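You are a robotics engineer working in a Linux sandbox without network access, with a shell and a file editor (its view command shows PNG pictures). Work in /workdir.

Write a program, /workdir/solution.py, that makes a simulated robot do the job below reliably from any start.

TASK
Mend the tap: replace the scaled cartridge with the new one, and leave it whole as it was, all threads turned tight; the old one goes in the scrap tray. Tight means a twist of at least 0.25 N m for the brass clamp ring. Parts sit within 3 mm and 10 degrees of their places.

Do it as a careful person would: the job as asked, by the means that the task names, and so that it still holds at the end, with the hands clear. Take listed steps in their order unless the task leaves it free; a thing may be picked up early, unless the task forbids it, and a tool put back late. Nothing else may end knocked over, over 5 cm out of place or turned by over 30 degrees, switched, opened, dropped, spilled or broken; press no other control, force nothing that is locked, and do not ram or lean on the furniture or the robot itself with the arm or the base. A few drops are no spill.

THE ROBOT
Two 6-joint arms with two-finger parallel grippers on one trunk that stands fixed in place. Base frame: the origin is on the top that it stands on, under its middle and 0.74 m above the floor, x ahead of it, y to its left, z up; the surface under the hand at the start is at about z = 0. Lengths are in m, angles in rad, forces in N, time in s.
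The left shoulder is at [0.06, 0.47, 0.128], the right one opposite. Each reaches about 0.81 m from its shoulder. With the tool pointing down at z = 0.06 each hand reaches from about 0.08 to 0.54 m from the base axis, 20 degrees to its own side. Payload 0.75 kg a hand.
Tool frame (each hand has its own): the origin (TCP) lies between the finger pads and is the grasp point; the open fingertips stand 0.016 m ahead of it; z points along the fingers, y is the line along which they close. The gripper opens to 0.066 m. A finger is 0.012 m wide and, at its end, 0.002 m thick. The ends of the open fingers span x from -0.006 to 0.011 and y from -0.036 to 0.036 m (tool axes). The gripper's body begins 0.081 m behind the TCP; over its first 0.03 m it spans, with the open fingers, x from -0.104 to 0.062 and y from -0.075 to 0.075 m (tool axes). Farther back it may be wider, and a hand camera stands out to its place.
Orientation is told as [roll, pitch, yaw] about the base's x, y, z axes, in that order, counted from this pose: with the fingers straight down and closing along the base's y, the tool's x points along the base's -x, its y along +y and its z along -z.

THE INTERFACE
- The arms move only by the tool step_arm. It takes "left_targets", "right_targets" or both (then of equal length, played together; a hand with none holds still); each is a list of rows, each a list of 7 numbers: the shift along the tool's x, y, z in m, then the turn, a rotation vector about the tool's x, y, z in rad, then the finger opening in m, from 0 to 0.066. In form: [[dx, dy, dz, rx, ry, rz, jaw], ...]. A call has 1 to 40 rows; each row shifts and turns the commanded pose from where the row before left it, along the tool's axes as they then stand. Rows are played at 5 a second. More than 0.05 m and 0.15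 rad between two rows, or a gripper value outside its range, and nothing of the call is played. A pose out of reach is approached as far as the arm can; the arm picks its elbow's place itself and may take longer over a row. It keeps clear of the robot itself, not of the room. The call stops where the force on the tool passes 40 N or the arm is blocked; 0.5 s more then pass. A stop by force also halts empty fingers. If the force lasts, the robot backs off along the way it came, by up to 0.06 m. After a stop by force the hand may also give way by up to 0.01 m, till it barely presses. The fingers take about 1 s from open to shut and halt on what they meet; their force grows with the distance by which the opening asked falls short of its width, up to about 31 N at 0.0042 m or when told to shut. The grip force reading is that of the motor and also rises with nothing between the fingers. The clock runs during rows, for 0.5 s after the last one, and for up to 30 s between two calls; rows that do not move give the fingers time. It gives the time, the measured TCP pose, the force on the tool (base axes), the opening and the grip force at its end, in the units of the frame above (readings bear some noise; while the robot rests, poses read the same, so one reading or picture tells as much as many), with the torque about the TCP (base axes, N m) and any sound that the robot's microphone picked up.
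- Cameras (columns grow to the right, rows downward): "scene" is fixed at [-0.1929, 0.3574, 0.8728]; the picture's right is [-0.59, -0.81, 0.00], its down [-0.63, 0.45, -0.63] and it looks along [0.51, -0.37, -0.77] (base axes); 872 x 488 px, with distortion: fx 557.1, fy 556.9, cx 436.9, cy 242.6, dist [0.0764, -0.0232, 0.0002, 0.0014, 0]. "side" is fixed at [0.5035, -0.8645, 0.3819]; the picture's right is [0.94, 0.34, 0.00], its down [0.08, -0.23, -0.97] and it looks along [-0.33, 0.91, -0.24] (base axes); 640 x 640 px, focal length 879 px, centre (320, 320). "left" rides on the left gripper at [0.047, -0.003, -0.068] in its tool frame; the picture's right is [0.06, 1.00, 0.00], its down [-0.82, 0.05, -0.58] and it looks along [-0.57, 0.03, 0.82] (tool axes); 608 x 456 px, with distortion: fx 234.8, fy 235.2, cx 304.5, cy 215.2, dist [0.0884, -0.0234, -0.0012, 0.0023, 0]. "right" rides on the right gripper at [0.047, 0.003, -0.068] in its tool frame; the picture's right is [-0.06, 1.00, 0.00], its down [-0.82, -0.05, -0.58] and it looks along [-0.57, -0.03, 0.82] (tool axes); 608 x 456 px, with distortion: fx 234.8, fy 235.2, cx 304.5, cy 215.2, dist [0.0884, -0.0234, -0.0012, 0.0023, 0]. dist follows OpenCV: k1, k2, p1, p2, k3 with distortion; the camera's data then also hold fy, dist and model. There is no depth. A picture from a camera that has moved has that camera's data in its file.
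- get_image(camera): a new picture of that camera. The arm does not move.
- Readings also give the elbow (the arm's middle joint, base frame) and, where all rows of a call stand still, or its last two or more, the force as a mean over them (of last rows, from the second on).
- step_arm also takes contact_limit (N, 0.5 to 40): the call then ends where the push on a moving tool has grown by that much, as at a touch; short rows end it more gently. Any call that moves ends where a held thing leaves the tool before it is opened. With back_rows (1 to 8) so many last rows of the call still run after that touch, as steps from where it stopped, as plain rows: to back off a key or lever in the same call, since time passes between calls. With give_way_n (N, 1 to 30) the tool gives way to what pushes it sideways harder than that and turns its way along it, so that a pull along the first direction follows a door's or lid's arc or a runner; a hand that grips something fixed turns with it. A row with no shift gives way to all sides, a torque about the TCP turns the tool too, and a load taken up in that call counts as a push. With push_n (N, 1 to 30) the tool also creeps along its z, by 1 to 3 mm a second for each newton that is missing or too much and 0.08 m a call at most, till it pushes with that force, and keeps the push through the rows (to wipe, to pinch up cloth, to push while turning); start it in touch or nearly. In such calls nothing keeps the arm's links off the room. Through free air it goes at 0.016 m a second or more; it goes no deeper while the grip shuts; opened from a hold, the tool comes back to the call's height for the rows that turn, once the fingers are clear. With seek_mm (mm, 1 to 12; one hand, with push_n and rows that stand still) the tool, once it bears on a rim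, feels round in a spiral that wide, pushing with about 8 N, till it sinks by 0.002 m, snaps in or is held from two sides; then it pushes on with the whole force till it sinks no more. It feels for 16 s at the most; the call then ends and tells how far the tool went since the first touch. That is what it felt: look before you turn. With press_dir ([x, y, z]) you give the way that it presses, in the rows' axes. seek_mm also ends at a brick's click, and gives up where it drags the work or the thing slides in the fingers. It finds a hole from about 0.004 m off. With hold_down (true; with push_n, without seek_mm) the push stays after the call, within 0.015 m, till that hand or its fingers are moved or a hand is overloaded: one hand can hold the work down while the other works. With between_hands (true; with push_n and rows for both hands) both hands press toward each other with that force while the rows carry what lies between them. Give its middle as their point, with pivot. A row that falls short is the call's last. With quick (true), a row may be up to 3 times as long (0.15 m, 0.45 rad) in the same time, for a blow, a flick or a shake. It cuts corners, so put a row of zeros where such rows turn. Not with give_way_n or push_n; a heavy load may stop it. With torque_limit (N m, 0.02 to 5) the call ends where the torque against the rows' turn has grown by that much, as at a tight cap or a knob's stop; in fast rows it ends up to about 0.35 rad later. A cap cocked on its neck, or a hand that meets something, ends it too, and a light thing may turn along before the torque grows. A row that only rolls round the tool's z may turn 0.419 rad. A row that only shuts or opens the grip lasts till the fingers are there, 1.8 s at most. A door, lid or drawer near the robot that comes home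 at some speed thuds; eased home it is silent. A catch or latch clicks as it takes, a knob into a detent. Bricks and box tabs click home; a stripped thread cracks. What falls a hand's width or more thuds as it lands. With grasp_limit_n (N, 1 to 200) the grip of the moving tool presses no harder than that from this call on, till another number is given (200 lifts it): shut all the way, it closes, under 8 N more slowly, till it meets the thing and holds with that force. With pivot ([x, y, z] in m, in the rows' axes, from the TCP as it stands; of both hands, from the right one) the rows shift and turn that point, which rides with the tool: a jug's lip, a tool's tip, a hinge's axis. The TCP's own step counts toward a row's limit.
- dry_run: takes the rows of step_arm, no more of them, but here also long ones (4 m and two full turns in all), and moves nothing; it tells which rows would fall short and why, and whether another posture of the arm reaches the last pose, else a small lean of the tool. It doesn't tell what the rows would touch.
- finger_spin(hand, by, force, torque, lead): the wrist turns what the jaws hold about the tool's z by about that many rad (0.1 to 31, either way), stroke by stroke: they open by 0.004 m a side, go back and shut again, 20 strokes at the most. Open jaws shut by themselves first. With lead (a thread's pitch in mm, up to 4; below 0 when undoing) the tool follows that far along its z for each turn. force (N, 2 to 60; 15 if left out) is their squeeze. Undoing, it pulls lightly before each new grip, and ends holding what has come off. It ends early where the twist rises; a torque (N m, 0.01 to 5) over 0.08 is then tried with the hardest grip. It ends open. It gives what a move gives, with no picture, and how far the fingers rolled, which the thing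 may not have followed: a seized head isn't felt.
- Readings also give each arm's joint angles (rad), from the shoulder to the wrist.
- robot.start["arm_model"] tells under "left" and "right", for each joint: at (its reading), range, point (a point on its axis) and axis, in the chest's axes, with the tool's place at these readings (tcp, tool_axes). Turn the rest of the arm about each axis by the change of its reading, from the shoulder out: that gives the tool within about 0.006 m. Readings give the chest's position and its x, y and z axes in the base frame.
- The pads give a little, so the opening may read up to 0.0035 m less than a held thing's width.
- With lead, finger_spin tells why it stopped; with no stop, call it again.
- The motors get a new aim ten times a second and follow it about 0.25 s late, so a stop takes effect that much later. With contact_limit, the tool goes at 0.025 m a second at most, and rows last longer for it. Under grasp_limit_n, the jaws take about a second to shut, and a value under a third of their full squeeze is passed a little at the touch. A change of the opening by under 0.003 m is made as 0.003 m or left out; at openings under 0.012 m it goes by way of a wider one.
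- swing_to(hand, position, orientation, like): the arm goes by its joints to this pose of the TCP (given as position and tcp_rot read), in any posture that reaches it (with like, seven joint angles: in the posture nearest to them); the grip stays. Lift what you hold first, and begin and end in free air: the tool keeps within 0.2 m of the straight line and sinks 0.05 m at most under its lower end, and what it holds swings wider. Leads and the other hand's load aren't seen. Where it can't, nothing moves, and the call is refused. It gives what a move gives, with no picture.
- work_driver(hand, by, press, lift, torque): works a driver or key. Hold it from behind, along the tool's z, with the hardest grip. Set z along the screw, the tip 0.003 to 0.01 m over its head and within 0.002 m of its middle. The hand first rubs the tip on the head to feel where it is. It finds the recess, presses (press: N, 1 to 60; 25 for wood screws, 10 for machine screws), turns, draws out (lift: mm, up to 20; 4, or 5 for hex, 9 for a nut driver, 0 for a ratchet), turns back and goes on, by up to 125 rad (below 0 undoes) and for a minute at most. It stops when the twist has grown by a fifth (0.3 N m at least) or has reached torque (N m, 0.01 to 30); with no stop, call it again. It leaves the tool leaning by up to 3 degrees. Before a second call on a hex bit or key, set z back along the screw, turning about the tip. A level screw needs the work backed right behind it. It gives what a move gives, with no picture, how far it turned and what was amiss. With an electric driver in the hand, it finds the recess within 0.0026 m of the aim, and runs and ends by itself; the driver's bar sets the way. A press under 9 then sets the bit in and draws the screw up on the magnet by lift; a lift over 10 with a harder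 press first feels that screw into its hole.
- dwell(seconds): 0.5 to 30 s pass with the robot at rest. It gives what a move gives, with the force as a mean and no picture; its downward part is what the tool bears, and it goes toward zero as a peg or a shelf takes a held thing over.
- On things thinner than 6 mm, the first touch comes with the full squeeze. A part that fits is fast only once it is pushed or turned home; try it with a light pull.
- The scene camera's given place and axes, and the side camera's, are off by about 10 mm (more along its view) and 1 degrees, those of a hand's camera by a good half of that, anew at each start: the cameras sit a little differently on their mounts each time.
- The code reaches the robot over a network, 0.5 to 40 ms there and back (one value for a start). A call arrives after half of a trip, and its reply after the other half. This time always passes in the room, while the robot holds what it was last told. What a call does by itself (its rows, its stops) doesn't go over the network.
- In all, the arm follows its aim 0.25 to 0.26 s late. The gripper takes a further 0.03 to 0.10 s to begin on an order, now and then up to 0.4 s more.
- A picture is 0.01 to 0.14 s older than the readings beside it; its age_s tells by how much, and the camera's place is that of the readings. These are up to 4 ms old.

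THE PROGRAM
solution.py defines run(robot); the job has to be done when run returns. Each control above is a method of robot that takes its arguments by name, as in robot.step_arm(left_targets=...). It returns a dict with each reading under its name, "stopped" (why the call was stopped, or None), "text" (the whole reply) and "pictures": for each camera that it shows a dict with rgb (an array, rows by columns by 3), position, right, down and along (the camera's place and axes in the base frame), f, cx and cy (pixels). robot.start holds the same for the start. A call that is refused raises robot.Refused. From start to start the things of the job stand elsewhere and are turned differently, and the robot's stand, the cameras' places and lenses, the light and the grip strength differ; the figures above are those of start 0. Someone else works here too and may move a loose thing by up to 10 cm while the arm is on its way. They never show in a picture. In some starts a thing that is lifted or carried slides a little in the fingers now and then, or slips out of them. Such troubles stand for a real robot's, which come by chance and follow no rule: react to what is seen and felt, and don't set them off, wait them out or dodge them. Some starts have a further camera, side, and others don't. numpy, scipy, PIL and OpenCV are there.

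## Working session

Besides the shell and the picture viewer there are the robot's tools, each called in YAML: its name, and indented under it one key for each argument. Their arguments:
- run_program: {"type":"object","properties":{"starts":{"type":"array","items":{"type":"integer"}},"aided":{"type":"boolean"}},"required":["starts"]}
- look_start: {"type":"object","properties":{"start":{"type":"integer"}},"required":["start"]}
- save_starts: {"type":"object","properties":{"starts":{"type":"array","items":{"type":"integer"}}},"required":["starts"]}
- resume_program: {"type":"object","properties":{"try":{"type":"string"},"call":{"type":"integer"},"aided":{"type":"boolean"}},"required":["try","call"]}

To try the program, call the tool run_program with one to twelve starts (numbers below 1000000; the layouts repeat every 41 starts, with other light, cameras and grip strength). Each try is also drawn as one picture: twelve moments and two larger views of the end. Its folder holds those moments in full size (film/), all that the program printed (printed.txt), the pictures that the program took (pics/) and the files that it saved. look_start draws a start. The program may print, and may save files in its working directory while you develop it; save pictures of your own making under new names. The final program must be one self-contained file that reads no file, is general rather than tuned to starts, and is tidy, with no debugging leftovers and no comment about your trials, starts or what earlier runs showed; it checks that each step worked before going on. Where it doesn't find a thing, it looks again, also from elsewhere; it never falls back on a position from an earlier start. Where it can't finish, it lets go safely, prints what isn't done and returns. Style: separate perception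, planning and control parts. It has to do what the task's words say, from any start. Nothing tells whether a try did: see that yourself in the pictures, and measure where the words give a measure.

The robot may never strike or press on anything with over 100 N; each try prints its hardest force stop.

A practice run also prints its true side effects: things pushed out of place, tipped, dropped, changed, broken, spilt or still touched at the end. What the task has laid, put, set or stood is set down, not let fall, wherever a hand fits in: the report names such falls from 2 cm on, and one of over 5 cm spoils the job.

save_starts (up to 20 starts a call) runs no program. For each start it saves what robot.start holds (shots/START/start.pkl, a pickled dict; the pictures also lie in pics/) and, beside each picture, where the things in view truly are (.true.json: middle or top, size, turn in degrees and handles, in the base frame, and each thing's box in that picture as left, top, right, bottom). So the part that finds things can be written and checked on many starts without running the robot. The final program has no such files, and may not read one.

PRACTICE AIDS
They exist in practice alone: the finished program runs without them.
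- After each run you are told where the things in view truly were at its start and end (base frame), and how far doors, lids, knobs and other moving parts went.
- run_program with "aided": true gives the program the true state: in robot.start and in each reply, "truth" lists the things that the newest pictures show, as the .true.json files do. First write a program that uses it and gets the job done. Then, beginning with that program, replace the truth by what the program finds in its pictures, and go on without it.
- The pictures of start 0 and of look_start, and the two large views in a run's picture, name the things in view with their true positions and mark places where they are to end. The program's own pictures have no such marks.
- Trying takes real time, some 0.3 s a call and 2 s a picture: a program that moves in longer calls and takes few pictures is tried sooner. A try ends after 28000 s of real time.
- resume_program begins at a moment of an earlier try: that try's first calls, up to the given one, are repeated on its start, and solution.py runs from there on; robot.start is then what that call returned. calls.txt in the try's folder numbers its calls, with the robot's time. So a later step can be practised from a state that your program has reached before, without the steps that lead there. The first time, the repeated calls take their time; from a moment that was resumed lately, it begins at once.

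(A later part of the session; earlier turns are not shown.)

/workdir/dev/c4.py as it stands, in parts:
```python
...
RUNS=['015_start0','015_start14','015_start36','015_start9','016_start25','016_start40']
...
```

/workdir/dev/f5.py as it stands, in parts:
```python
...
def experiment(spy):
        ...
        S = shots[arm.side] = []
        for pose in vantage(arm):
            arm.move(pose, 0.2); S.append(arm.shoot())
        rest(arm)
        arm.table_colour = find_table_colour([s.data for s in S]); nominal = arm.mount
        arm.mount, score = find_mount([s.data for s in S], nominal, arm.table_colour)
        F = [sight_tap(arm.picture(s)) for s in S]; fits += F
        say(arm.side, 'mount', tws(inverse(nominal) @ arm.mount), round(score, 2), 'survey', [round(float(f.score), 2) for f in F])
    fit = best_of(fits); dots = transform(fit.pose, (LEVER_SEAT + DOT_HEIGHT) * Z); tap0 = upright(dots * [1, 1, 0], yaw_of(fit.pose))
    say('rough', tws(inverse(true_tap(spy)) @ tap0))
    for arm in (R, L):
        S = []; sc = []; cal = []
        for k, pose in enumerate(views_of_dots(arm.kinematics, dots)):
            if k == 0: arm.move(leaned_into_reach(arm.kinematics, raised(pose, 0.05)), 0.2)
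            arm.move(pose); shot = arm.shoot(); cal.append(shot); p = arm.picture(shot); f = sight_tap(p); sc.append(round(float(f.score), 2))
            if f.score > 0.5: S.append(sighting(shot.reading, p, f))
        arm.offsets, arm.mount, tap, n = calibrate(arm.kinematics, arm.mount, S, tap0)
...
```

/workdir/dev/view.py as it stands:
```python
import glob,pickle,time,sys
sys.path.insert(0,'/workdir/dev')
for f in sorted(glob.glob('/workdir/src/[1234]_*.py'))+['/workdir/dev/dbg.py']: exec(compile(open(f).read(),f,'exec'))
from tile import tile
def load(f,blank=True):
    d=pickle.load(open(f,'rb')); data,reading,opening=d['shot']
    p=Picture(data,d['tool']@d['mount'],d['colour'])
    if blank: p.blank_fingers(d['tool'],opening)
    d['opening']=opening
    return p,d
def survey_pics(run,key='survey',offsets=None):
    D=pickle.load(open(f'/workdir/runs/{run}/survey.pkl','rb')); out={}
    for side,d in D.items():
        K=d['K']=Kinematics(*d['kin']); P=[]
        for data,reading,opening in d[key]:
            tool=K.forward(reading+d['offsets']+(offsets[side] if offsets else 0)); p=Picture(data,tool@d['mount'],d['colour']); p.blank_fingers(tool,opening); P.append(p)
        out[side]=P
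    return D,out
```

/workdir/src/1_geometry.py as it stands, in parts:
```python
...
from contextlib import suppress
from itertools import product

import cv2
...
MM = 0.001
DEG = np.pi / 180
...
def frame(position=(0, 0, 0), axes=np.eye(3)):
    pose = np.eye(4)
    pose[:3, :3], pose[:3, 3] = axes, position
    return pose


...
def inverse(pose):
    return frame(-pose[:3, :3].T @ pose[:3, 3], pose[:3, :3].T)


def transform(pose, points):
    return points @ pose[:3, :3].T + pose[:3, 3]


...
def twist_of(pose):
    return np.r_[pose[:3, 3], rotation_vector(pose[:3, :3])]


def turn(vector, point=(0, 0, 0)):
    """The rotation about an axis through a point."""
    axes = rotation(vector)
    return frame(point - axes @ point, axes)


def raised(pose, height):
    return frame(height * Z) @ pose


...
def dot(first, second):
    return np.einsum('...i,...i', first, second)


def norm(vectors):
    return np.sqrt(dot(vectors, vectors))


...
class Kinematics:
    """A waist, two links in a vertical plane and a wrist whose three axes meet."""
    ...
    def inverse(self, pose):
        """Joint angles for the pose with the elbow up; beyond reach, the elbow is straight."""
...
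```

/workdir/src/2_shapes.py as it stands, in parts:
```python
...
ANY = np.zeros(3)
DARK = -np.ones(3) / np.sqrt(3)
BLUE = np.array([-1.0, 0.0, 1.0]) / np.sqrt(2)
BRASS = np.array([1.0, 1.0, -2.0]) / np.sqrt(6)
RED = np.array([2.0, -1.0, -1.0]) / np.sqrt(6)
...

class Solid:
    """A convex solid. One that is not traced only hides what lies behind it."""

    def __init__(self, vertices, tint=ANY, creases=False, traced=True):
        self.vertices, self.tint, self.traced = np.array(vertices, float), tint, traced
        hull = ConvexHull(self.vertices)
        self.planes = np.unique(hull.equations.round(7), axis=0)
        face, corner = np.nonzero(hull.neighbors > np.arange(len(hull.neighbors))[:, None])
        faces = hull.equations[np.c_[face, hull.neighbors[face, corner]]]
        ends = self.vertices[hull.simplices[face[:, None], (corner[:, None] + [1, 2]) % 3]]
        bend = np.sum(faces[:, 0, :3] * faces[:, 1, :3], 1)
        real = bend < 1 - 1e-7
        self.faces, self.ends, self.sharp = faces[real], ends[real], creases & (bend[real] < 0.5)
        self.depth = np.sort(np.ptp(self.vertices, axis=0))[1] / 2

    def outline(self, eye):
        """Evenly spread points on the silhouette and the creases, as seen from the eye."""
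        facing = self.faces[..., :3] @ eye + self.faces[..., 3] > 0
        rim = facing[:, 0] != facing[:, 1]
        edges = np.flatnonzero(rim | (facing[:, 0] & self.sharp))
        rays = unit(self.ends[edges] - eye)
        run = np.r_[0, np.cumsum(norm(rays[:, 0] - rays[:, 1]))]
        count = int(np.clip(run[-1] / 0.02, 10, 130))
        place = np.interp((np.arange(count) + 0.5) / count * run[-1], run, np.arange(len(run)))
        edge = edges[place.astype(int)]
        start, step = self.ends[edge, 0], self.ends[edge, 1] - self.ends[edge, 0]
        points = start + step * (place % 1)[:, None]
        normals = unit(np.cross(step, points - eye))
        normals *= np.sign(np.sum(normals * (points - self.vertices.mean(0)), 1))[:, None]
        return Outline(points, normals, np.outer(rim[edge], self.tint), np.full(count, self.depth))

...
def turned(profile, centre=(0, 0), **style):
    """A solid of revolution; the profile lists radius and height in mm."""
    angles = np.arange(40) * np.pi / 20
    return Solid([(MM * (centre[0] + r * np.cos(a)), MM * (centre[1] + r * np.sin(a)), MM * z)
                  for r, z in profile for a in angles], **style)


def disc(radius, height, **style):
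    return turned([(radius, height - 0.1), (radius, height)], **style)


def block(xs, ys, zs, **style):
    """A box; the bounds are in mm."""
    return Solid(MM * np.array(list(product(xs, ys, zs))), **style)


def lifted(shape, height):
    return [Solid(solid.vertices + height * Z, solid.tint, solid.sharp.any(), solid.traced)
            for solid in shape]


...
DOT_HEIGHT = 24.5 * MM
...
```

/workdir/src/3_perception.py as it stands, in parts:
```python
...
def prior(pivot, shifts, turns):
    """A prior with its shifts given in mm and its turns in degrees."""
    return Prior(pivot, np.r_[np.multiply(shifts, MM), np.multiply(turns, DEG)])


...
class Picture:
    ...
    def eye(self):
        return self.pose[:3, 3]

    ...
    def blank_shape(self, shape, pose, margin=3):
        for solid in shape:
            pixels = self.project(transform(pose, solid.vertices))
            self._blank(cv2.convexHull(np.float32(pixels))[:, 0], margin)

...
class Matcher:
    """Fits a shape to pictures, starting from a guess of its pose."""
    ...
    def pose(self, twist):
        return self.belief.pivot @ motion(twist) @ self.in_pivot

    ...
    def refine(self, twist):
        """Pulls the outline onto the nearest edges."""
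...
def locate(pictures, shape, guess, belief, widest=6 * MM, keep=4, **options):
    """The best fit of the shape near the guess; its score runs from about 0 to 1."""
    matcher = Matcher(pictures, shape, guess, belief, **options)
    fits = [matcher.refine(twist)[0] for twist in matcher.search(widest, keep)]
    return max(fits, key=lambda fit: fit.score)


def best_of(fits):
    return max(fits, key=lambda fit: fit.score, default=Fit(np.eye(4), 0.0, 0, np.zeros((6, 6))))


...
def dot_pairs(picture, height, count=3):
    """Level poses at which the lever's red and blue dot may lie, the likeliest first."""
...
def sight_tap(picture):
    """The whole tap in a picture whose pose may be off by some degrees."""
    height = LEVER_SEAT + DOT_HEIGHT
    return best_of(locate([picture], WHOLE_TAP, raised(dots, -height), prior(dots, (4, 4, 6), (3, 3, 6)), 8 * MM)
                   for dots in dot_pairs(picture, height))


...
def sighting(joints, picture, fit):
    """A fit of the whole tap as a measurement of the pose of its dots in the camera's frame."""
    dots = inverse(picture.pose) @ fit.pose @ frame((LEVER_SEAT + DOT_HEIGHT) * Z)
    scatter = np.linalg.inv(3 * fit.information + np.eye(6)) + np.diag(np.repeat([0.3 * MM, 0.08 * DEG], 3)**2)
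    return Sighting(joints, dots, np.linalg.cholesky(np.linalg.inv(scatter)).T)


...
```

View /workdir/pics/t.png

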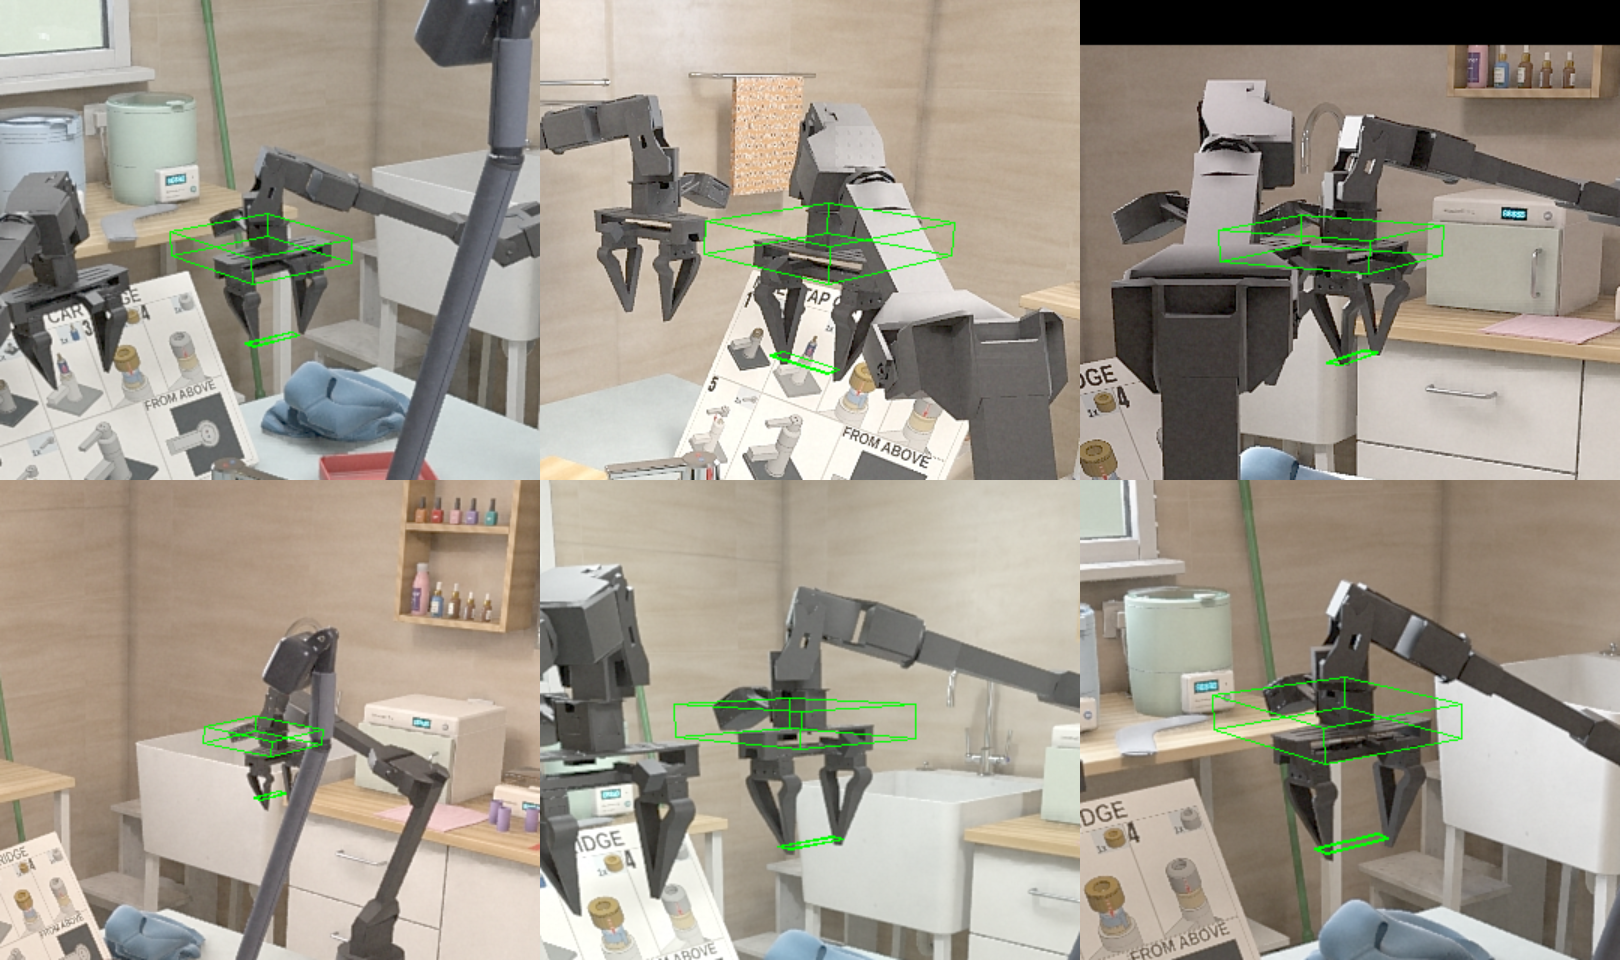

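```bash
cd /workdir; python - <<'E'
s=open('src/2_shapes.py').read()
a=s.index("class Solid:"); b=s.index("    def outline(self, eye):")
s=s[:a]+'''class Solid:
    """A convex solid. One that is not traced only hides what lies behind it."""

    def __init__(self, vertices, tint=ANY, creases=False, traced=True):
        self.vertices, self.tint, self.creases, self.traced = np.array(vertices, float), tint, creases, traced
        hull = ConvexHull(self.vertices)
        self.triangles = self.vertices[hull.simplices]
        self.planes = np.unique(hull.equations.round(7), axis=0)
        face, corner = np.nonzero(hull.neighbors > np.arange(len(hull.neighbors))[:, None])
        faces = hull.equations[np.c_[face, hull.neighbors[face, corner]]]
        ends = self.triangles[face[:, None], (corner[:, None] + [1, 2]) % 3]
        bend = dot(faces[:, 0, :3], faces[:, 1, :3])
        real = bend < 1 - 1e-7
        self.faces, self.ends, self.sharp = faces[real], ends[real], creases & (bend[real] < 0.92)
        self.depth = np.sort(np.ptp(self.vertices, axis=0))[1] / 2

'''+s[b:]
a=s.index("def lifted(shape")
s=s[:a]+'''def placed(shape, pose, traced=True):
    return [Solid(transform(pose, solid.vertices), solid.tint, solid.creases, solid.traced and traced)
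            for solid in shape]


def skin_of(shape, spacing=6 * MM):
    """Points all over the surface of a list of solids."""
    points = []
    for triangle in np.vstack([solid.triangles for solid in shape]):
        count = int(norm(triangle - triangle[[1, 2, 0]]).max() / spacing) + 1
        a, b = np.triu_indices(count + 1)
        points.append(np.c_[a, b - a, count - b] / count @ triangle)
    points = np.vstack(points)
    return points[np.unique(np.round(points / spacing), axis=0, return_index=True)[1]]


class Thing:
    """A thing on the table, and where it is believed to be.

    Its rests are the ways in which it can lie on a level surface. It is sure once it has been
    seen from close by, and stays so till it is missed.
    """

    def __init__(self, name, shape, tint, rests=(np.eye(4),), headings=1):
        self.name, self.shape, self.tint, self.rests, self.headings = name, shape, tint, rests, headings
        self.skin = skin_of(shape)
        self.middle = (shape[0].vertices.min(0) + shape[0].vertices.max(0)) / 2
        self.radius = shape[0].vertices[:, 1].max()
        self.pose, self.sure = None, False

    @property
    def centre(self):
        return transform(self.pose, self.middle)


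class Part(Thing):
    """A round part of the tap; its frame lies in the middle of its underside.

    Heights are given in mm: of its seat on the tap, of the way it goes in before it is home, and
    of where the fingers pinch it (the second for work on the tap). A keyed part fits one way round.
    """

    def __init__(self, name, shape, tint, tilts, seat, entry, holds, keyed=False):
        super().__init__(name, shape, tint, headings=12 if keyed else 1)
        self.seat, self.entry, self.holds, self.keyed = seat * MM, entry * MM, np.multiply(holds, MM), keyed
        self.rests = [self.resting(turn(np.multiply(tilt, DEG))) for tilt in tilts]

    def resting(self, attitude):
        """The pose in this attitude on the table, with its middle over the origin."""
        lowest = min(transform(attitude, solid.vertices)[:, 2].min() for solid in self.shape)
        return frame(-np.r_[transform(attitude, self.middle)[:2], lowest]) @ attitude


# The tap's frame lies on the table under its axis; the slot is at +x and the spout at -y.
PLATE = block((-80, 80), (-75, 75), (4, 12), tint=DARK)
TAP_BODY = [turned([(30.5, 12), (30.5, 98)], traced=False), block((-20, 20), (-118, 0), (38, 73), traced=False)]
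NECK = [turned([(22.5, 98), (22.5, 110)], creases=True), disc(18, 110.1)]

DOTS = [disc(2.5, 24.5, centre=(-6, 0), tint=RED), disc(2.5, 24.5, centre=(6, 0), tint=BLUE)]
DOT_SPACING = 12 * MM
LEVER = [turned([(21, 0), (21, 19), (18.5, 24)], creases=True), *DOTS,
         Solid(MM * np.array([(side * x, y, z) for x, z in ((9, 14.5), (11, 16.5), (11, 22), (9, 24))
                              for side in (-1, 1) for y in (-100, -19)]))]
DOME = [turned([(29, 0)] + [(17 + 12 * np.cos(a), 27.3 + 10.7 * np.sin(a)) for a in np.arange(0, 91, 15) * DEG]),
        disc(29, 27.3), disc(14.8, 38.1), disc(26, 0)]
RING = [turned([(25, 0), (25, 23.7)], tint=BRASS, creases=True), disc(11.7, 23.8), disc(21, 0)]
TRAY = [block((-75, 75), (-60, 60), (0, 35), tint=RED)]
BOARD = [block((-60, 60), (-60, 60), (0, 8), tint=BRASS)]


def cartridge(tint):
    """Body, collar, square stem and the lug that goes into the tap's slot."""
    return [turned([(17.5, 0), (17.5, 37.8)], tint=tint, creases=True),
            turned([(11.5, 37.8), (11.5, 49)], creases=True),
            block((-4.25, 4.25), (-4.25, 4.25), (49, 67.8), tint=BRASS, creases=True),
            block((17, 20.5), (-4, 4), (19, 36), tint=tint, creases=True)]


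LEVER_SEAT = frame(138 * MM * Z)
DOTS_ON_TAP = 162.5 * MM * Z
WHOLE_TAP = [PLATE, *TAP_BODY, turned([(30, 98), (30, 136)], traced=False),
             turned([(22, 136), (22, 162)], traced=False),
             block((-15, 15), (-102, 0), (151, 162), traced=False), *placed(DOTS, LEVER_SEAT)]

# One finger's silhouette in the tool frame, counted from its gripping face: a point far up the
# back, the two corners of the tip, and a point far up the face.
FINGER = MM * np.array([[15.6, 17.3, -19.6], [8.9, 0.2, 16.1], [-1.0, -0.2, 14.9], [-25.1, 6.6, -49.8]])
OPEN = 66 * MM
PINCH = MM * np.array([2, 0, 8])                  # where the pads hold best


@cache
def hand_skin(opening):
    """Points on the fingers, the gripper's body, the camera and the wrist, in the tool frame."""
    fingers = [Solid(MM * np.array([(x, side * (opening / MM / 2 + y), z)
                                    for xs, ys, z in (((-4, 10), (0, 3), 16), ((-15, 17), (0, 18), -20),
                                                      ((-30, 28), (0, 32), -55), ((-30, 28), (0, 32), -81))
                                    for x in xs for y in ys])) for side in (-1, 1)]
    body = Solid(MM * np.array([(x, side * y, z) for x, y in ((-104, 30), (-40, 75), (40, 75), (62, 30))
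                                for side in (-1, 1) for z in (-81, -140)]))
    return np.vstack([skin_of(fingers), *(solid.vertices for solid in fingers), body.vertices, skin_of(
        [body, block((35, 62), (-22, 22), (-81, -62)), block((-40, 40), (-40, 40), (-270, -140))], 14 * MM)])
'''
open('src/2_shapes.py','w').write(s)
s=open('src/1_geometry.py').read()
s=s.replace("from itertools import product\n","from functools import cache\nfrom itertools import product\n")
open('src/1_geometry.py','w').write(s)
s=open('src/3_perception.py').read()
s=s.replace("""    height = LEVER_SEAT + DOT_HEIGHT
    return best_of(locate([picture], WHOLE_TAP, raised(dots, -height), prior(dots, (4, 4, 6), (3, 3, 6)), 8 * MM)
                   for dots in dot_pairs(picture, height))""","""    return best_of(locate([picture], WHOLE_TAP, dots @ frame(-DOTS_ON_TAP), prior(dots, (4, 4, 6), (3, 3, 6)), 8 * MM)
                   for dots in dot_pairs(picture, DOTS_ON_TAP[2]))""").replace("frame((LEVER_SEAT + DOT_HEIGHT) * Z)","frame(DOTS_ON_TAP)")
open('src/3_perception.py','w').write(s)
E
sed -i 's/(LEVER_SEAT + DOT_HEIGHT) \* Z/DOTS_ON_TAP/' dev/devlib.py dev/f5.py
cat > dev/c9.py <<'E'
exec(open('/workdir/dev/view.py').read())
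def files(run,name): return sorted(glob.glob(f'/workdir/runs/{run}/*_{name}.pkl'))
num=lambda f:int(f.split('/')[-1][:3])
print(len(hand_skin(OPEN)), Kinematics(*pickle.load(open('/workdir/runs/018_start3/survey.pkl','rb'))['left']['kin']).wrist_in_tool)
CART=cartridge(ANY); seats=[.138,.098,.101,.084]; shapes=[LEVER,DOME,RING,CART]; tops=[.012,.02,.012,.03]
def mounted(k):
    S=[PLATE,*TAP_BODY]
    if k>=3: S+=NECK
    if k==0: S+=placed(LEVER,frame(.138*Z))+placed(DOME[:2],frame(.098*Z))
    if k==1: S+=placed(DOME[:3],frame(.098*Z))+placed(CART[2:3],frame(.084*Z))
    if k==2: S+=placed(RING[:2],frame(.101*Z))+placed(CART[1:3],frame(.084*Z))
    if k==3: S+=placed(CART,frame(.084*Z))
    return S
def tapfit(p,T,k):
    h=[.16,.13,.125,.12,.11][k]
    return locate([p],mounted(k),T,prior(raised(T,h),(2.5,2.5,1),(.4,.4,1.5)),4*MM,3)
def brief(T): v=twist_of(T); return '%5.1f %5.1f %5.1f |%5.1f %5.1f %5.1f'%(*(v[:3]*1000),*np.degrees(v[3:]))
for r in sys.argv[1:]:
    print(r)
    for k,ab in enumerate(files(r,'above')):
        nxt=lambda name:[f for f in files(r,name) if num(f)>num(ab)][:1]
        if not nxt('lifted'): continue
        H=frame((seats[k]+tops[k])*Z)
        for name,f in (('above',ab),('at',nxt('at')[0])):
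            p,d=load(f); T=d['tap']; t0=time.time(); fit=tapfit(p,T,k); print(' ',k,name[:2],'%.2f'%fit.score,brief(inverse(T@H)@fit.pose@H),'%.1fs'%(time.time()-t0))
        p,dg=load(nxt('gripped')[0]); seat=raised(T,seats[k]); G=inverse(dg['tool'])@seat
        for name,f in (('grip',nxt('gripped')[0]),('lift',nxt('lifted')[0])):
            p,d=load(f); P=d['tool']@G; piv=d['tool']@frame(PINCH)
            fit=locate([p],shapes[k],P,prior(piv,(2,1,2),(1,3,3)),3*MM,3); 
            if name=='grip': ref=fit.pose; print(' ',k,name,'%.2f'%fit.score,brief(inverse(P)@fit.pose))
            else:
                p.blank_shape(shapes[k],fit.pose); tf=tapfit(p,T,k+1); Hs=frame(seats[k]*Z)
                print(' ',k,name,'%.2f'%fit.score,brief(inverse(P)@fit.pose),'  tap %.2f %d'%(tf.score,tf.count),brief(inverse(seat)@tf.pose@Hs))
E
python dev/c9.py 015_start0 015_start14 015_start36 015_start9 016_start25
```

```text
1492 [-0.     -0.     -0.1997]
015_start0
  0 ab 0.62   0.2   0.9   0.4 | -0.2  -0.0   0.1 0.2s
  0 at 0.57  -0.3   0.8  -0.2 | -0.1   0.0   0.1 0.2s
  0 grip 0.58  -0.2   2.0  -1.3 | -0.4   0.3   0.0
  0 lift 0.50   0.1   3.3  -2.4 |  1.3  -0.3  -0.8   tap 0.81 78  -0.4   0.3   0.1 | -0.0  -0.1  -0.1
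  1 ab 0.61   0.7   0.6  -0.1 | -0.1   0.3   0.2 0.2s
  1 at 0.54   0.6   0.8  -0.6 | -0.1   0.7   0.4 0.1s
  1 grip 0.49   0.4   0.7  -0.9 | -0.1   0.9   0.8
  1 lift 0.58   0.3   0.8  -0.7 |  0.0   0.7   0.7   tap 0.63 69  -0.6   0.5   0.1 | -0.1  -0.0   0.1
  2 ab 0.65  -0.2   0.8  -0.1 | -0.2   0.2   0.1 0.1s
  2 at 0.55  -0.3   0.7   0.1 | -0.2   0.4   0.3 0.1s
  2 grip 0.39  -0.2   0.8   0.3 |  1.0  -1.6  -0.1
  2 lift 0.43   0.1   1.2   0.9 |  0.0   0.5  -0.3   tap 0.62 102  -0.4  -0.4  -0.1 |  0.3   0.1   0.1
015_start14
  0 ab 0.55  -0.0  -0.0  -0.0 |  0.1   0.1  -0.2 0.1s
  0 at 0.54  -0.1   0.0  -0.8 |  0.7   0.1  -0.2 0.2s
  0 grip 0.60   0.2  -0.0  -1.0 |  0.7  -0.4  -0.3
  0 lift 0.61   0.1   0.0  -1.0 |  0.8  -0.1  -0.3   tap 0.64 107  -0.1  -2.1  -0.4 | -0.2  -0.1   0.1
  1 ab 0.59  -0.3   0.8  -0.0 | -0.0  -0.2  -0.0 0.1s
  1 at 0.52  -0.5   1.4  -0.9 |  0.0  -0.8  -0.5 0.2s
  1 grip 0.51  -0.1   1.5  -0.9 |  0.1  -1.2  -0.5
  1 lift 0.55  -0.3   1.5  -0.8 |  0.1  -0.4   0.9   tap 0.54 71   4.0   1.2   0.1 | -0.2  -0.0  -0.4
  2 ab 0.62   0.1   0.3   0.3 |  0.1  -0.1  -0.5 0.1s
  2 at 0.51   0.2   0.8   0.4 |  0.2  -0.2  -0.4 0.1s
  2 grip 0.41   0.2   0.8   0.3 |  0.2  -0.3   0.1
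  2 lift 0.49   0.0   0.4  -0.0 |  0.4  -0.4   0.2   tap 0.62 101   1.4   0.5   0.1 | -0.0   0.3  -0.5
015_start36
  0 ab 0.57   0.1  -0.1  -0.1 |  0.0   0.0   0.0 0.2s
  0 at 0.57   0.3  -0.3  -0.9 |  0.6   0.1  -0.2 0.1s
  0 grip 0.62   0.5  -0.5  -1.4 |  0.5   0.0  -0.2
  0 lift 0.62   0.2  -0.0  -0.8 |  0.9   0.5  -0.1   tap 0.73 81  -0.1  -1.2  -0.1 | -0.2  -0.2   0.0
  1 ab 0.62   0.2   0.1  -0.2 | -0.1   0.0  -0.1 0.1s
  1 at 0.55   0.1   0.4  -0.9 | -0.0  -0.7  -0.5 0.1s
  1 grip 0.55   0.4   0.5  -1.0 |  0.0  -0.8   0.3
  1 lift 0.67   0.1   0.6  -1.1 |  0.3  -0.3  -0.2   tap 0.81 28  -0.9   0.3   0.3 | -0.0  -0.0  -0.4
  2 ab 0.62   0.8   0.5   0.4 |  0.0  -0.0  -0.7 0.1s
  2 at 0.48   1.0   0.4   0.3 |  0.1  -0.1  -0.6 0.1s
  2 grip 0.37   1.0   0.3   0.3 |  0.2  -0.1  -0.1
  2 lift 0.52   0.8   0.7   0.7 |  0.6  -0.3   0.5   tap 0.57 75   0.2  -0.0   0.3 |  0.2   0.1  -0.8
015_start9
  0 ab 0.56   0.5  -0.2  -0.4 |  0.3   0.3  -0.1 0.2s
  0 at 0.56   0.6  -0.5  -1.0 |  0.8   0.2  -0.3 0.2s
  0 grip 0.59   0.7  -0.6  -1.4 |  0.9   0.2  -0.4
  0 lift 0.58   0.5   0.3  -0.8 |  2.2   0.3  -0.2   tap 0.73 131   0.8  -0.2  -0.3 |  0.2   0.2  -0.1
  1 ab 0.57   0.7   0.3  -0.7 |  0.0   0.3  -0.0 0.1s
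  1 at 0.50   1.2   0.6  -1.1 | -0.0   0.5   0.2 0.1s
  1 grip 0.47   0.7   0.5  -1.3 | -0.2   1.3   0.4
  1 lift 0.53   0.9   0.5  -2.0 | -0.0   0.7   1.3   tap 0.61 52   4.4   0.0   0.1 |  0.0  -0.1   0.0
  2 ab 0.63   0.5   0.7  -0.4 | -0.1   0.3   0.1 0.1s
  2 at 0.56   0.6   0.7  -0.2 | -0.3   0.6   0.3 0.1s
  2 grip 0.39   0.7   0.6  -0.1 |  0.8  -1.9  -0.4
  2 lift 0.48   0.8   0.7  -0.9 | -0.0  -0.2  -0.6   tap 0.63 116  -0.5   0.7  -0.7 | -0.2  -0.2  -0.1
016_start25
  0 ab 0.58  -0.1   0.4  -0.5 | -0.0   0.1   0.1 0.1s
  0 at 0.54  -0.1   1.7  -0.9 | -0.5   0.1   0.2 0.2s
  0 grip 0.56  -0.2   2.2  -1.4 | -0.0   0.2   0.0
  0 lift 0.48   0.1   2.3  -0.8 |  0.6  -0.2  -0.1   tap 0.81 58  -0.9   1.7  -0.0 |  0.1  -0.2   0.0
  1 ab 0.55   0.1   0.6  -0.6 |  0.0   0.2   0.1 0.1s
  1 at 0.52   0.4   1.2  -0.6 |  0.1   0.7   0.5 0.1s
  1 grip 0.51   0.4   1.1  -1.1 |  0.2   0.7   0.4
  1 lift 0.56   0.5   1.2  -1.1 |  0.1   0.5   0.0   tap 0.51 56  -3.1   0.1  -0.1 |  0.2  -0.1   0.2
  2 ab 0.59  -0.2   0.6  -0.2 | -0.3   0.1   0.1 0.1s
  2 at 0.47   0.0   1.4   0.2 | -0.5   0.2   0.3 0.1s
  2 grip 0.35   0.1   1.3   0.1 | -0.4   0.4  -0.5
  2 lift 0.37  -0.1   1.3   0.9 | -0.2   0.1  -0.6   tap 0.69 75  -1.7   0.4  -0.2 | -0.2   0.0   0.5
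  3 ab 0.50  -0.9   1.3  -0.2 | -0.0  -0.0   0.4 0.2s
  3 at 0.38  -0.5   1.2  -0.3 |  0.0   0.1   0.5 0.2s
  3 grip 0.34  -1.0   1.4  -3.2 |  0.3   3.2   1.3
  3 lift 0.39  -0.0   0.5  -2.8 | -0.0   2.0  -0.1   tap 0.53 91   0.6   0.9  -0.0 |  0.2  -0.1   0.6
```

```bash
cd /workdir; cat > dev/c10.py <<'E'
exec(open('/workdir/dev/c4.py').read().split('def fitshape')[0])
def items(k,seat):
    out=[]
    for r in RUNS+['016_start16']:
        ab=files(r,'at')
        if len(ab)<=k: continue
        for f in (ab[k],files(r,'above')[k]):
            p,d=load(f); out.append((p,raised(d['tap'],seat*MM)))
    return out
def fitshape(make,par,its,free,steps=(.5,.25,.12)):
    B=lambda T:prior(raised(T,.02),(1,1,.01),(.01,.01,1.5))
    its=[(p,locate([p],make(par),T,B(T),3*MM).pose) for p,T in its]
    def ev(par):
        sh=make(par); return np.mean([Matcher([p],sh,T,B(T)).refine(np.zeros(6))[0].score for p,T in its])
    best=ev(par)
    for st in steps:
        for k in free:
            for sg in (1,-1):
                while True:
                    q=dict(par); q[k]=round(q[k]+sg*st,2); v=ev(q)
                    if v>best+2e-4: best,par=v,q
                    else: break
        its=[(p,Matcher([p],make(par),T,B(T)).refine(np.zeros(6))[0].pose) for p,T in its]
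        print(round(best,3),par,flush=True)
def dome(P): return [turned([(P['r'],0)]+[(P['r1']+(P['r']-P['r1'])*np.cos(a),P['h']+(38-P['h'])*np.sin(a)) for a in np.arange(0,91,15)*DEG]),disc(P['re'],P['he']),disc(P['hole'],P['hz'])]
def lever(P): return [turned([(P['r0'],0),(P['r0'],P['h']),(P['r'],P['t'])],creases=True),disc(2.5,P['d'],centre=(-6,0),tint=RED),disc(2.5,P['d'],centre=(6,0),tint=BLUE),
   Solid(MM*np.array([(side*x,y,z) for x,z in((P['w']-2,P['b']),(P['w'],P['b']+2),(P['w'],P['u']-2),(P['w']-2,P['u'])) for side in(-1,1) for y in(P['y1'],P['y0'])]))]
def ring(P): return [turned([(P['r'],0),(P['r'],P['h'])],tint=BRASS,creases=True),disc(P['hole'],P['h']+.1)]
w=sys.argv[1]
if w=='dome': fitshape(dome,dict(r=28.8,r1=17,h=27,re=28.8,he=27,hole=14.7,hz=37.9),items(1,98),['he','re','r','hole','hz','h','r1'])
if w=='lever': fitshape(lever,dict(r0=20.8,h=19,r=18.3,t=24,d=24.3,w=11,b=14.5,u=23.5,y1=-100,y0=-19),items(0,138),['r','r0','h','t','d','w','u','b','y1','y0'])
if w=='ring': fitshape(ring,dict(r=25,h=23.7,hole=11.7),items(2,101),['r','h','hole'])
E
export OMP_NUM_THREADS=1; (python dev/c10.py dome; python dev/c10.py ring) > pics/dome.txt 2>&1 & python dev/c10.py lever; wait; cat pics/dome.txt
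```

```text
0.564 {'r0': 21.3, 'h': 20.0, 'r': 18.3, 't': 23.0, 'd': 24.3, 'w': 10.5, 'b': 15.0, 'u': 25.0, 'y1': -100, 'y0': -19}
0.566 {'r0': 21.3, 'h': 20.0, 'r': 18.3, 't': 23.0, 'd': 24.3, 'w': 10.5, 'b': 15.0, 'u': 24.75, 'y1': -99.75, 'y0': -19}
0.566 {'r0': 21.3, 'h': 20.0, 'r': 18.3, 't': 23.0, 'd': 24.3, 'w': 10.5, 'b': 15.0, 'u': 24.75, 'y1': -99.75, 'y0': -19}
0.528 {'r': 28.8, 'r1': 17, 'h': 28.0, 're': 28.8, 'he': 29.5, 'hole': 14.2, 'hz': 38.4}
0.545 {'r': 28.8, 'r1': 16.75, 'h': 28.0, 're': 28.8, 'he': 29.25, 'hole': 14.45, 'hz': 38.15}
0.549 {'r': 28.8, 'r1': 16.87, 'h': 28.0, 're': 28.8, 'he': 29.25, 'hole': 14.33, 'hz': 38.15}
0.442 {'r': 25, 'h': 24.2, 'hole': 11.7}
0.442 {'r': 25, 'h': 24.45, 'hole': 11.7}
0.442 {'r': 25, 'h': 24.45, 'hole': 11.7}
```

```bash
cd /workdir; for s in 0 14 36 9; do echo == $s; grep -E "do up|tighten|STOP|  on " runs/015_start$s/dev.txt | tail -17 | cut -c1-150; grep "brass clamp ring \[" runs/015_start$s/dev.txt | cut -d'|' -f1 | sed -n '1p;$p'; done
```

```text
== 0
#298 STOP step_arm stopped in row 3 (left hand): the torque grew by the amount asked; the commanded pose is now the measured one []
#299   do up 4 0 z -3.8 0.01 -0.04 148.2
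#300 STOP step_arm stopped in row 3 (left hand): the torque grew by the amount asked; the commanded pose is now the measured one []
#301   do up 4 1 z -4.1 -0.26 -0.03 145.4
#302 STOP step_arm stopped in row 3 (left hand): the torque grew by the amount asked; the commanded pose is now the measured one []
#303   do up 4 2 z -4.3 -0.18 0.03 142.8
#304 STOP step_arm stopped in row 3 (left hand): the torque grew by the amount asked; the commanded pose is now the measured one []
#305   do up 4 3 z -4.4 -0.06 0.06 141.1
#309 STOP step_arm None ['left hand out of reach, approached as far as the arm can: row 2 (row 2: joint 6 at its end (1 is at the shoulder); short by 
#319   tighten -1.4 0.29 159.7
#320   tighten -1.32 0.25 158.1
#321   tighten -0.42 0.07 155.7
#322   tighten -1.12 0.26 154.9
#323   tighten -1.11 0.29 153.4
#324   tighten -1.31 0.26 152.1
#325   tighten -1.22 0.25 150.5
#326   tighten -1.09 0.26 148.9
#197     brass clamp ring [0.245, 0.105, 0.114] yaw -111.0 tilt 0 z [0.102, 0.126] 
#327     brass clamp ring [0.245, 0.106, 0.113] yaw 130.0 tilt 0 z [0.101, 0.125] 
== 14
#307 STOP step_arm stopped in row 3 (right hand): the torque grew by the amount asked; the commanded pose is now the measured one []
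#308   do up 4 0 z -0.2 0.54 0.07 -156.4
#309 STOP step_arm stopped in row 3 (right hand): the torque grew by the amount asked; the commanded pose is now the measured one []
#310   do up 4 1 z -0.0 0.05 0.02 -151.5
#311 STOP step_arm stopped in row 3 (right hand): the torque grew by the amount asked; the commanded pose is now the measured one []
#312   do up 4 2 z 0.0 0.29 0.08 -149.9
#313 STOP step_arm stopped in row 3 (right hand): the torque grew by the amount asked; the commanded pose is now the measured one []
#314   do up 4 3 z 0.4 0.36 0.1 -145.6
#318 STOP step_arm None ['right hand out of reach, approached as far as the arm can: row 2 (row 2: joint 6 at its end (1 is at the shoulder); short by
#327   tighten 1.4 0.34 -159.3
#328   tighten 0.36 0.08 -156.8
#329   tighten 0.99 0.22 -155.9
#330   tighten 1.49 0.35 -154.9
#331   tighten 1.26 0.22 -153.2
#332   tighten 1.19 0.24 -151.6
#333   tighten 1.87 0.44 -150.8
#334   tighten 2.04 0.45 -149.5
#194     brass clamp ring [0.308, -0.053, 0.114] yaw -169.0 tilt 0 z [0.102, 0.126] 
#335     brass clamp ring [0.306, -0.054, 0.113] yaw 68.0 tilt 0 z [0.101, 0.125] 
== 36
#308 STOP step_arm stopped in row 3 (right hand): the torque grew by the amount asked; the commanded pose is now the measured one []
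#309   do up 4 0 z -0.6 0.12 0.02 -158.6
#310 STOP step_arm stopped in row 3 (right hand): the torque grew by the amount asked; the commanded pose is now the measured one []
#311   do up 4 1 z -0.8 0.04 0.01 -155.8
#312 STOP step_arm stopped in row 3 (right hand): the torque grew by the amount asked; the commanded pose is now the measured one []
#313   do up 4 2 z -0.9 0.12 0.07 -153.6
#314 STOP step_arm stopped in row 3 (right hand): the torque grew by the amount asked; the commanded pose is now the measured one []
#315   do up 4 3 z -1.1 0.25 0.07 -152.5
#319 STOP step_arm None ['right hand out of reach, approached as far as the arm can: row 2 (row 2: joint 6 at its end (1 is at the shoulder); short by
#326   tighten 0.88 0.25 -163.1
#327   tighten 1.17 0.33 -161.9
#328   tighten 1.61 0.35 -160.9
#329   tighten 1.7 0.45 -159.4
#330   tighten 1.94 0.44 -158.2
#331   tighten 1.91 0.54 -156.6
#332   tighten 2.17 0.59 -155.4
#333   tighten 2.65 0.7 -154.4
#202     brass clamp ring [0.209, -0.087, 0.114] yaw -178.0 tilt 0 z [0.102, 0.126] 
#334     brass clamp ring [0.21, -0.088, 0.113] yaw 59.0 tilt 0 z [0.101, 0.125] 
== 9
#313 STOP step_arm stopped in row 3 (left hand): the torque grew by the amount asked; the commanded pose is now the measured one []
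#314   do up 4 0 z 0.3 0.0 0.0 160.9
#315 STOP step_arm stopped in row 3 (left hand): the torque grew by the amount asked; the commanded pose is now the measured one []
#316   do up 4 1 z 0.2 -0.13 0.06 159.3
#317 STOP step_arm stopped in row 3 (left hand): the torque grew by the amount asked; the commanded pose is now the measured one []
#318   do up 4 2 z 0.2 0.0 0.02 158.1
#319 STOP step_arm stopped in row 3 (left hand): the torque grew by the amount asked; the commanded pose is now the measured one []
#320   do up 4 3 z 0.0 -0.11 0.03 157.2
#324 STOP step_arm None ['left hand out of reach, approached as far as the arm can: row 1 (row 1: joint 6 at its end (1 is at the shoulder); short by 
#332   tighten -1.56 0.39 163.3
#333   tighten -2.36 0.6 162.6
#334   tighten -2.79 0.67 161.5
#335   tighten -2.96 0.75 160.1
#336   tighten -3.28 0.85 159.0
#337   tighten -3.85 1.02 158.0
#338   tighten -3.68 1.01 156.4
#339   tighten -3.62 0.93 154.8
#198     brass clamp ring [0.254, 0.095, 0.114] yaw -97.0 tilt 0 z [0.102, 0.126] 
#340     brass clamp ring [0.254, 0.095, 0.113] yaw 141.0 tilt 0 z [0.101, 0.125] 
```

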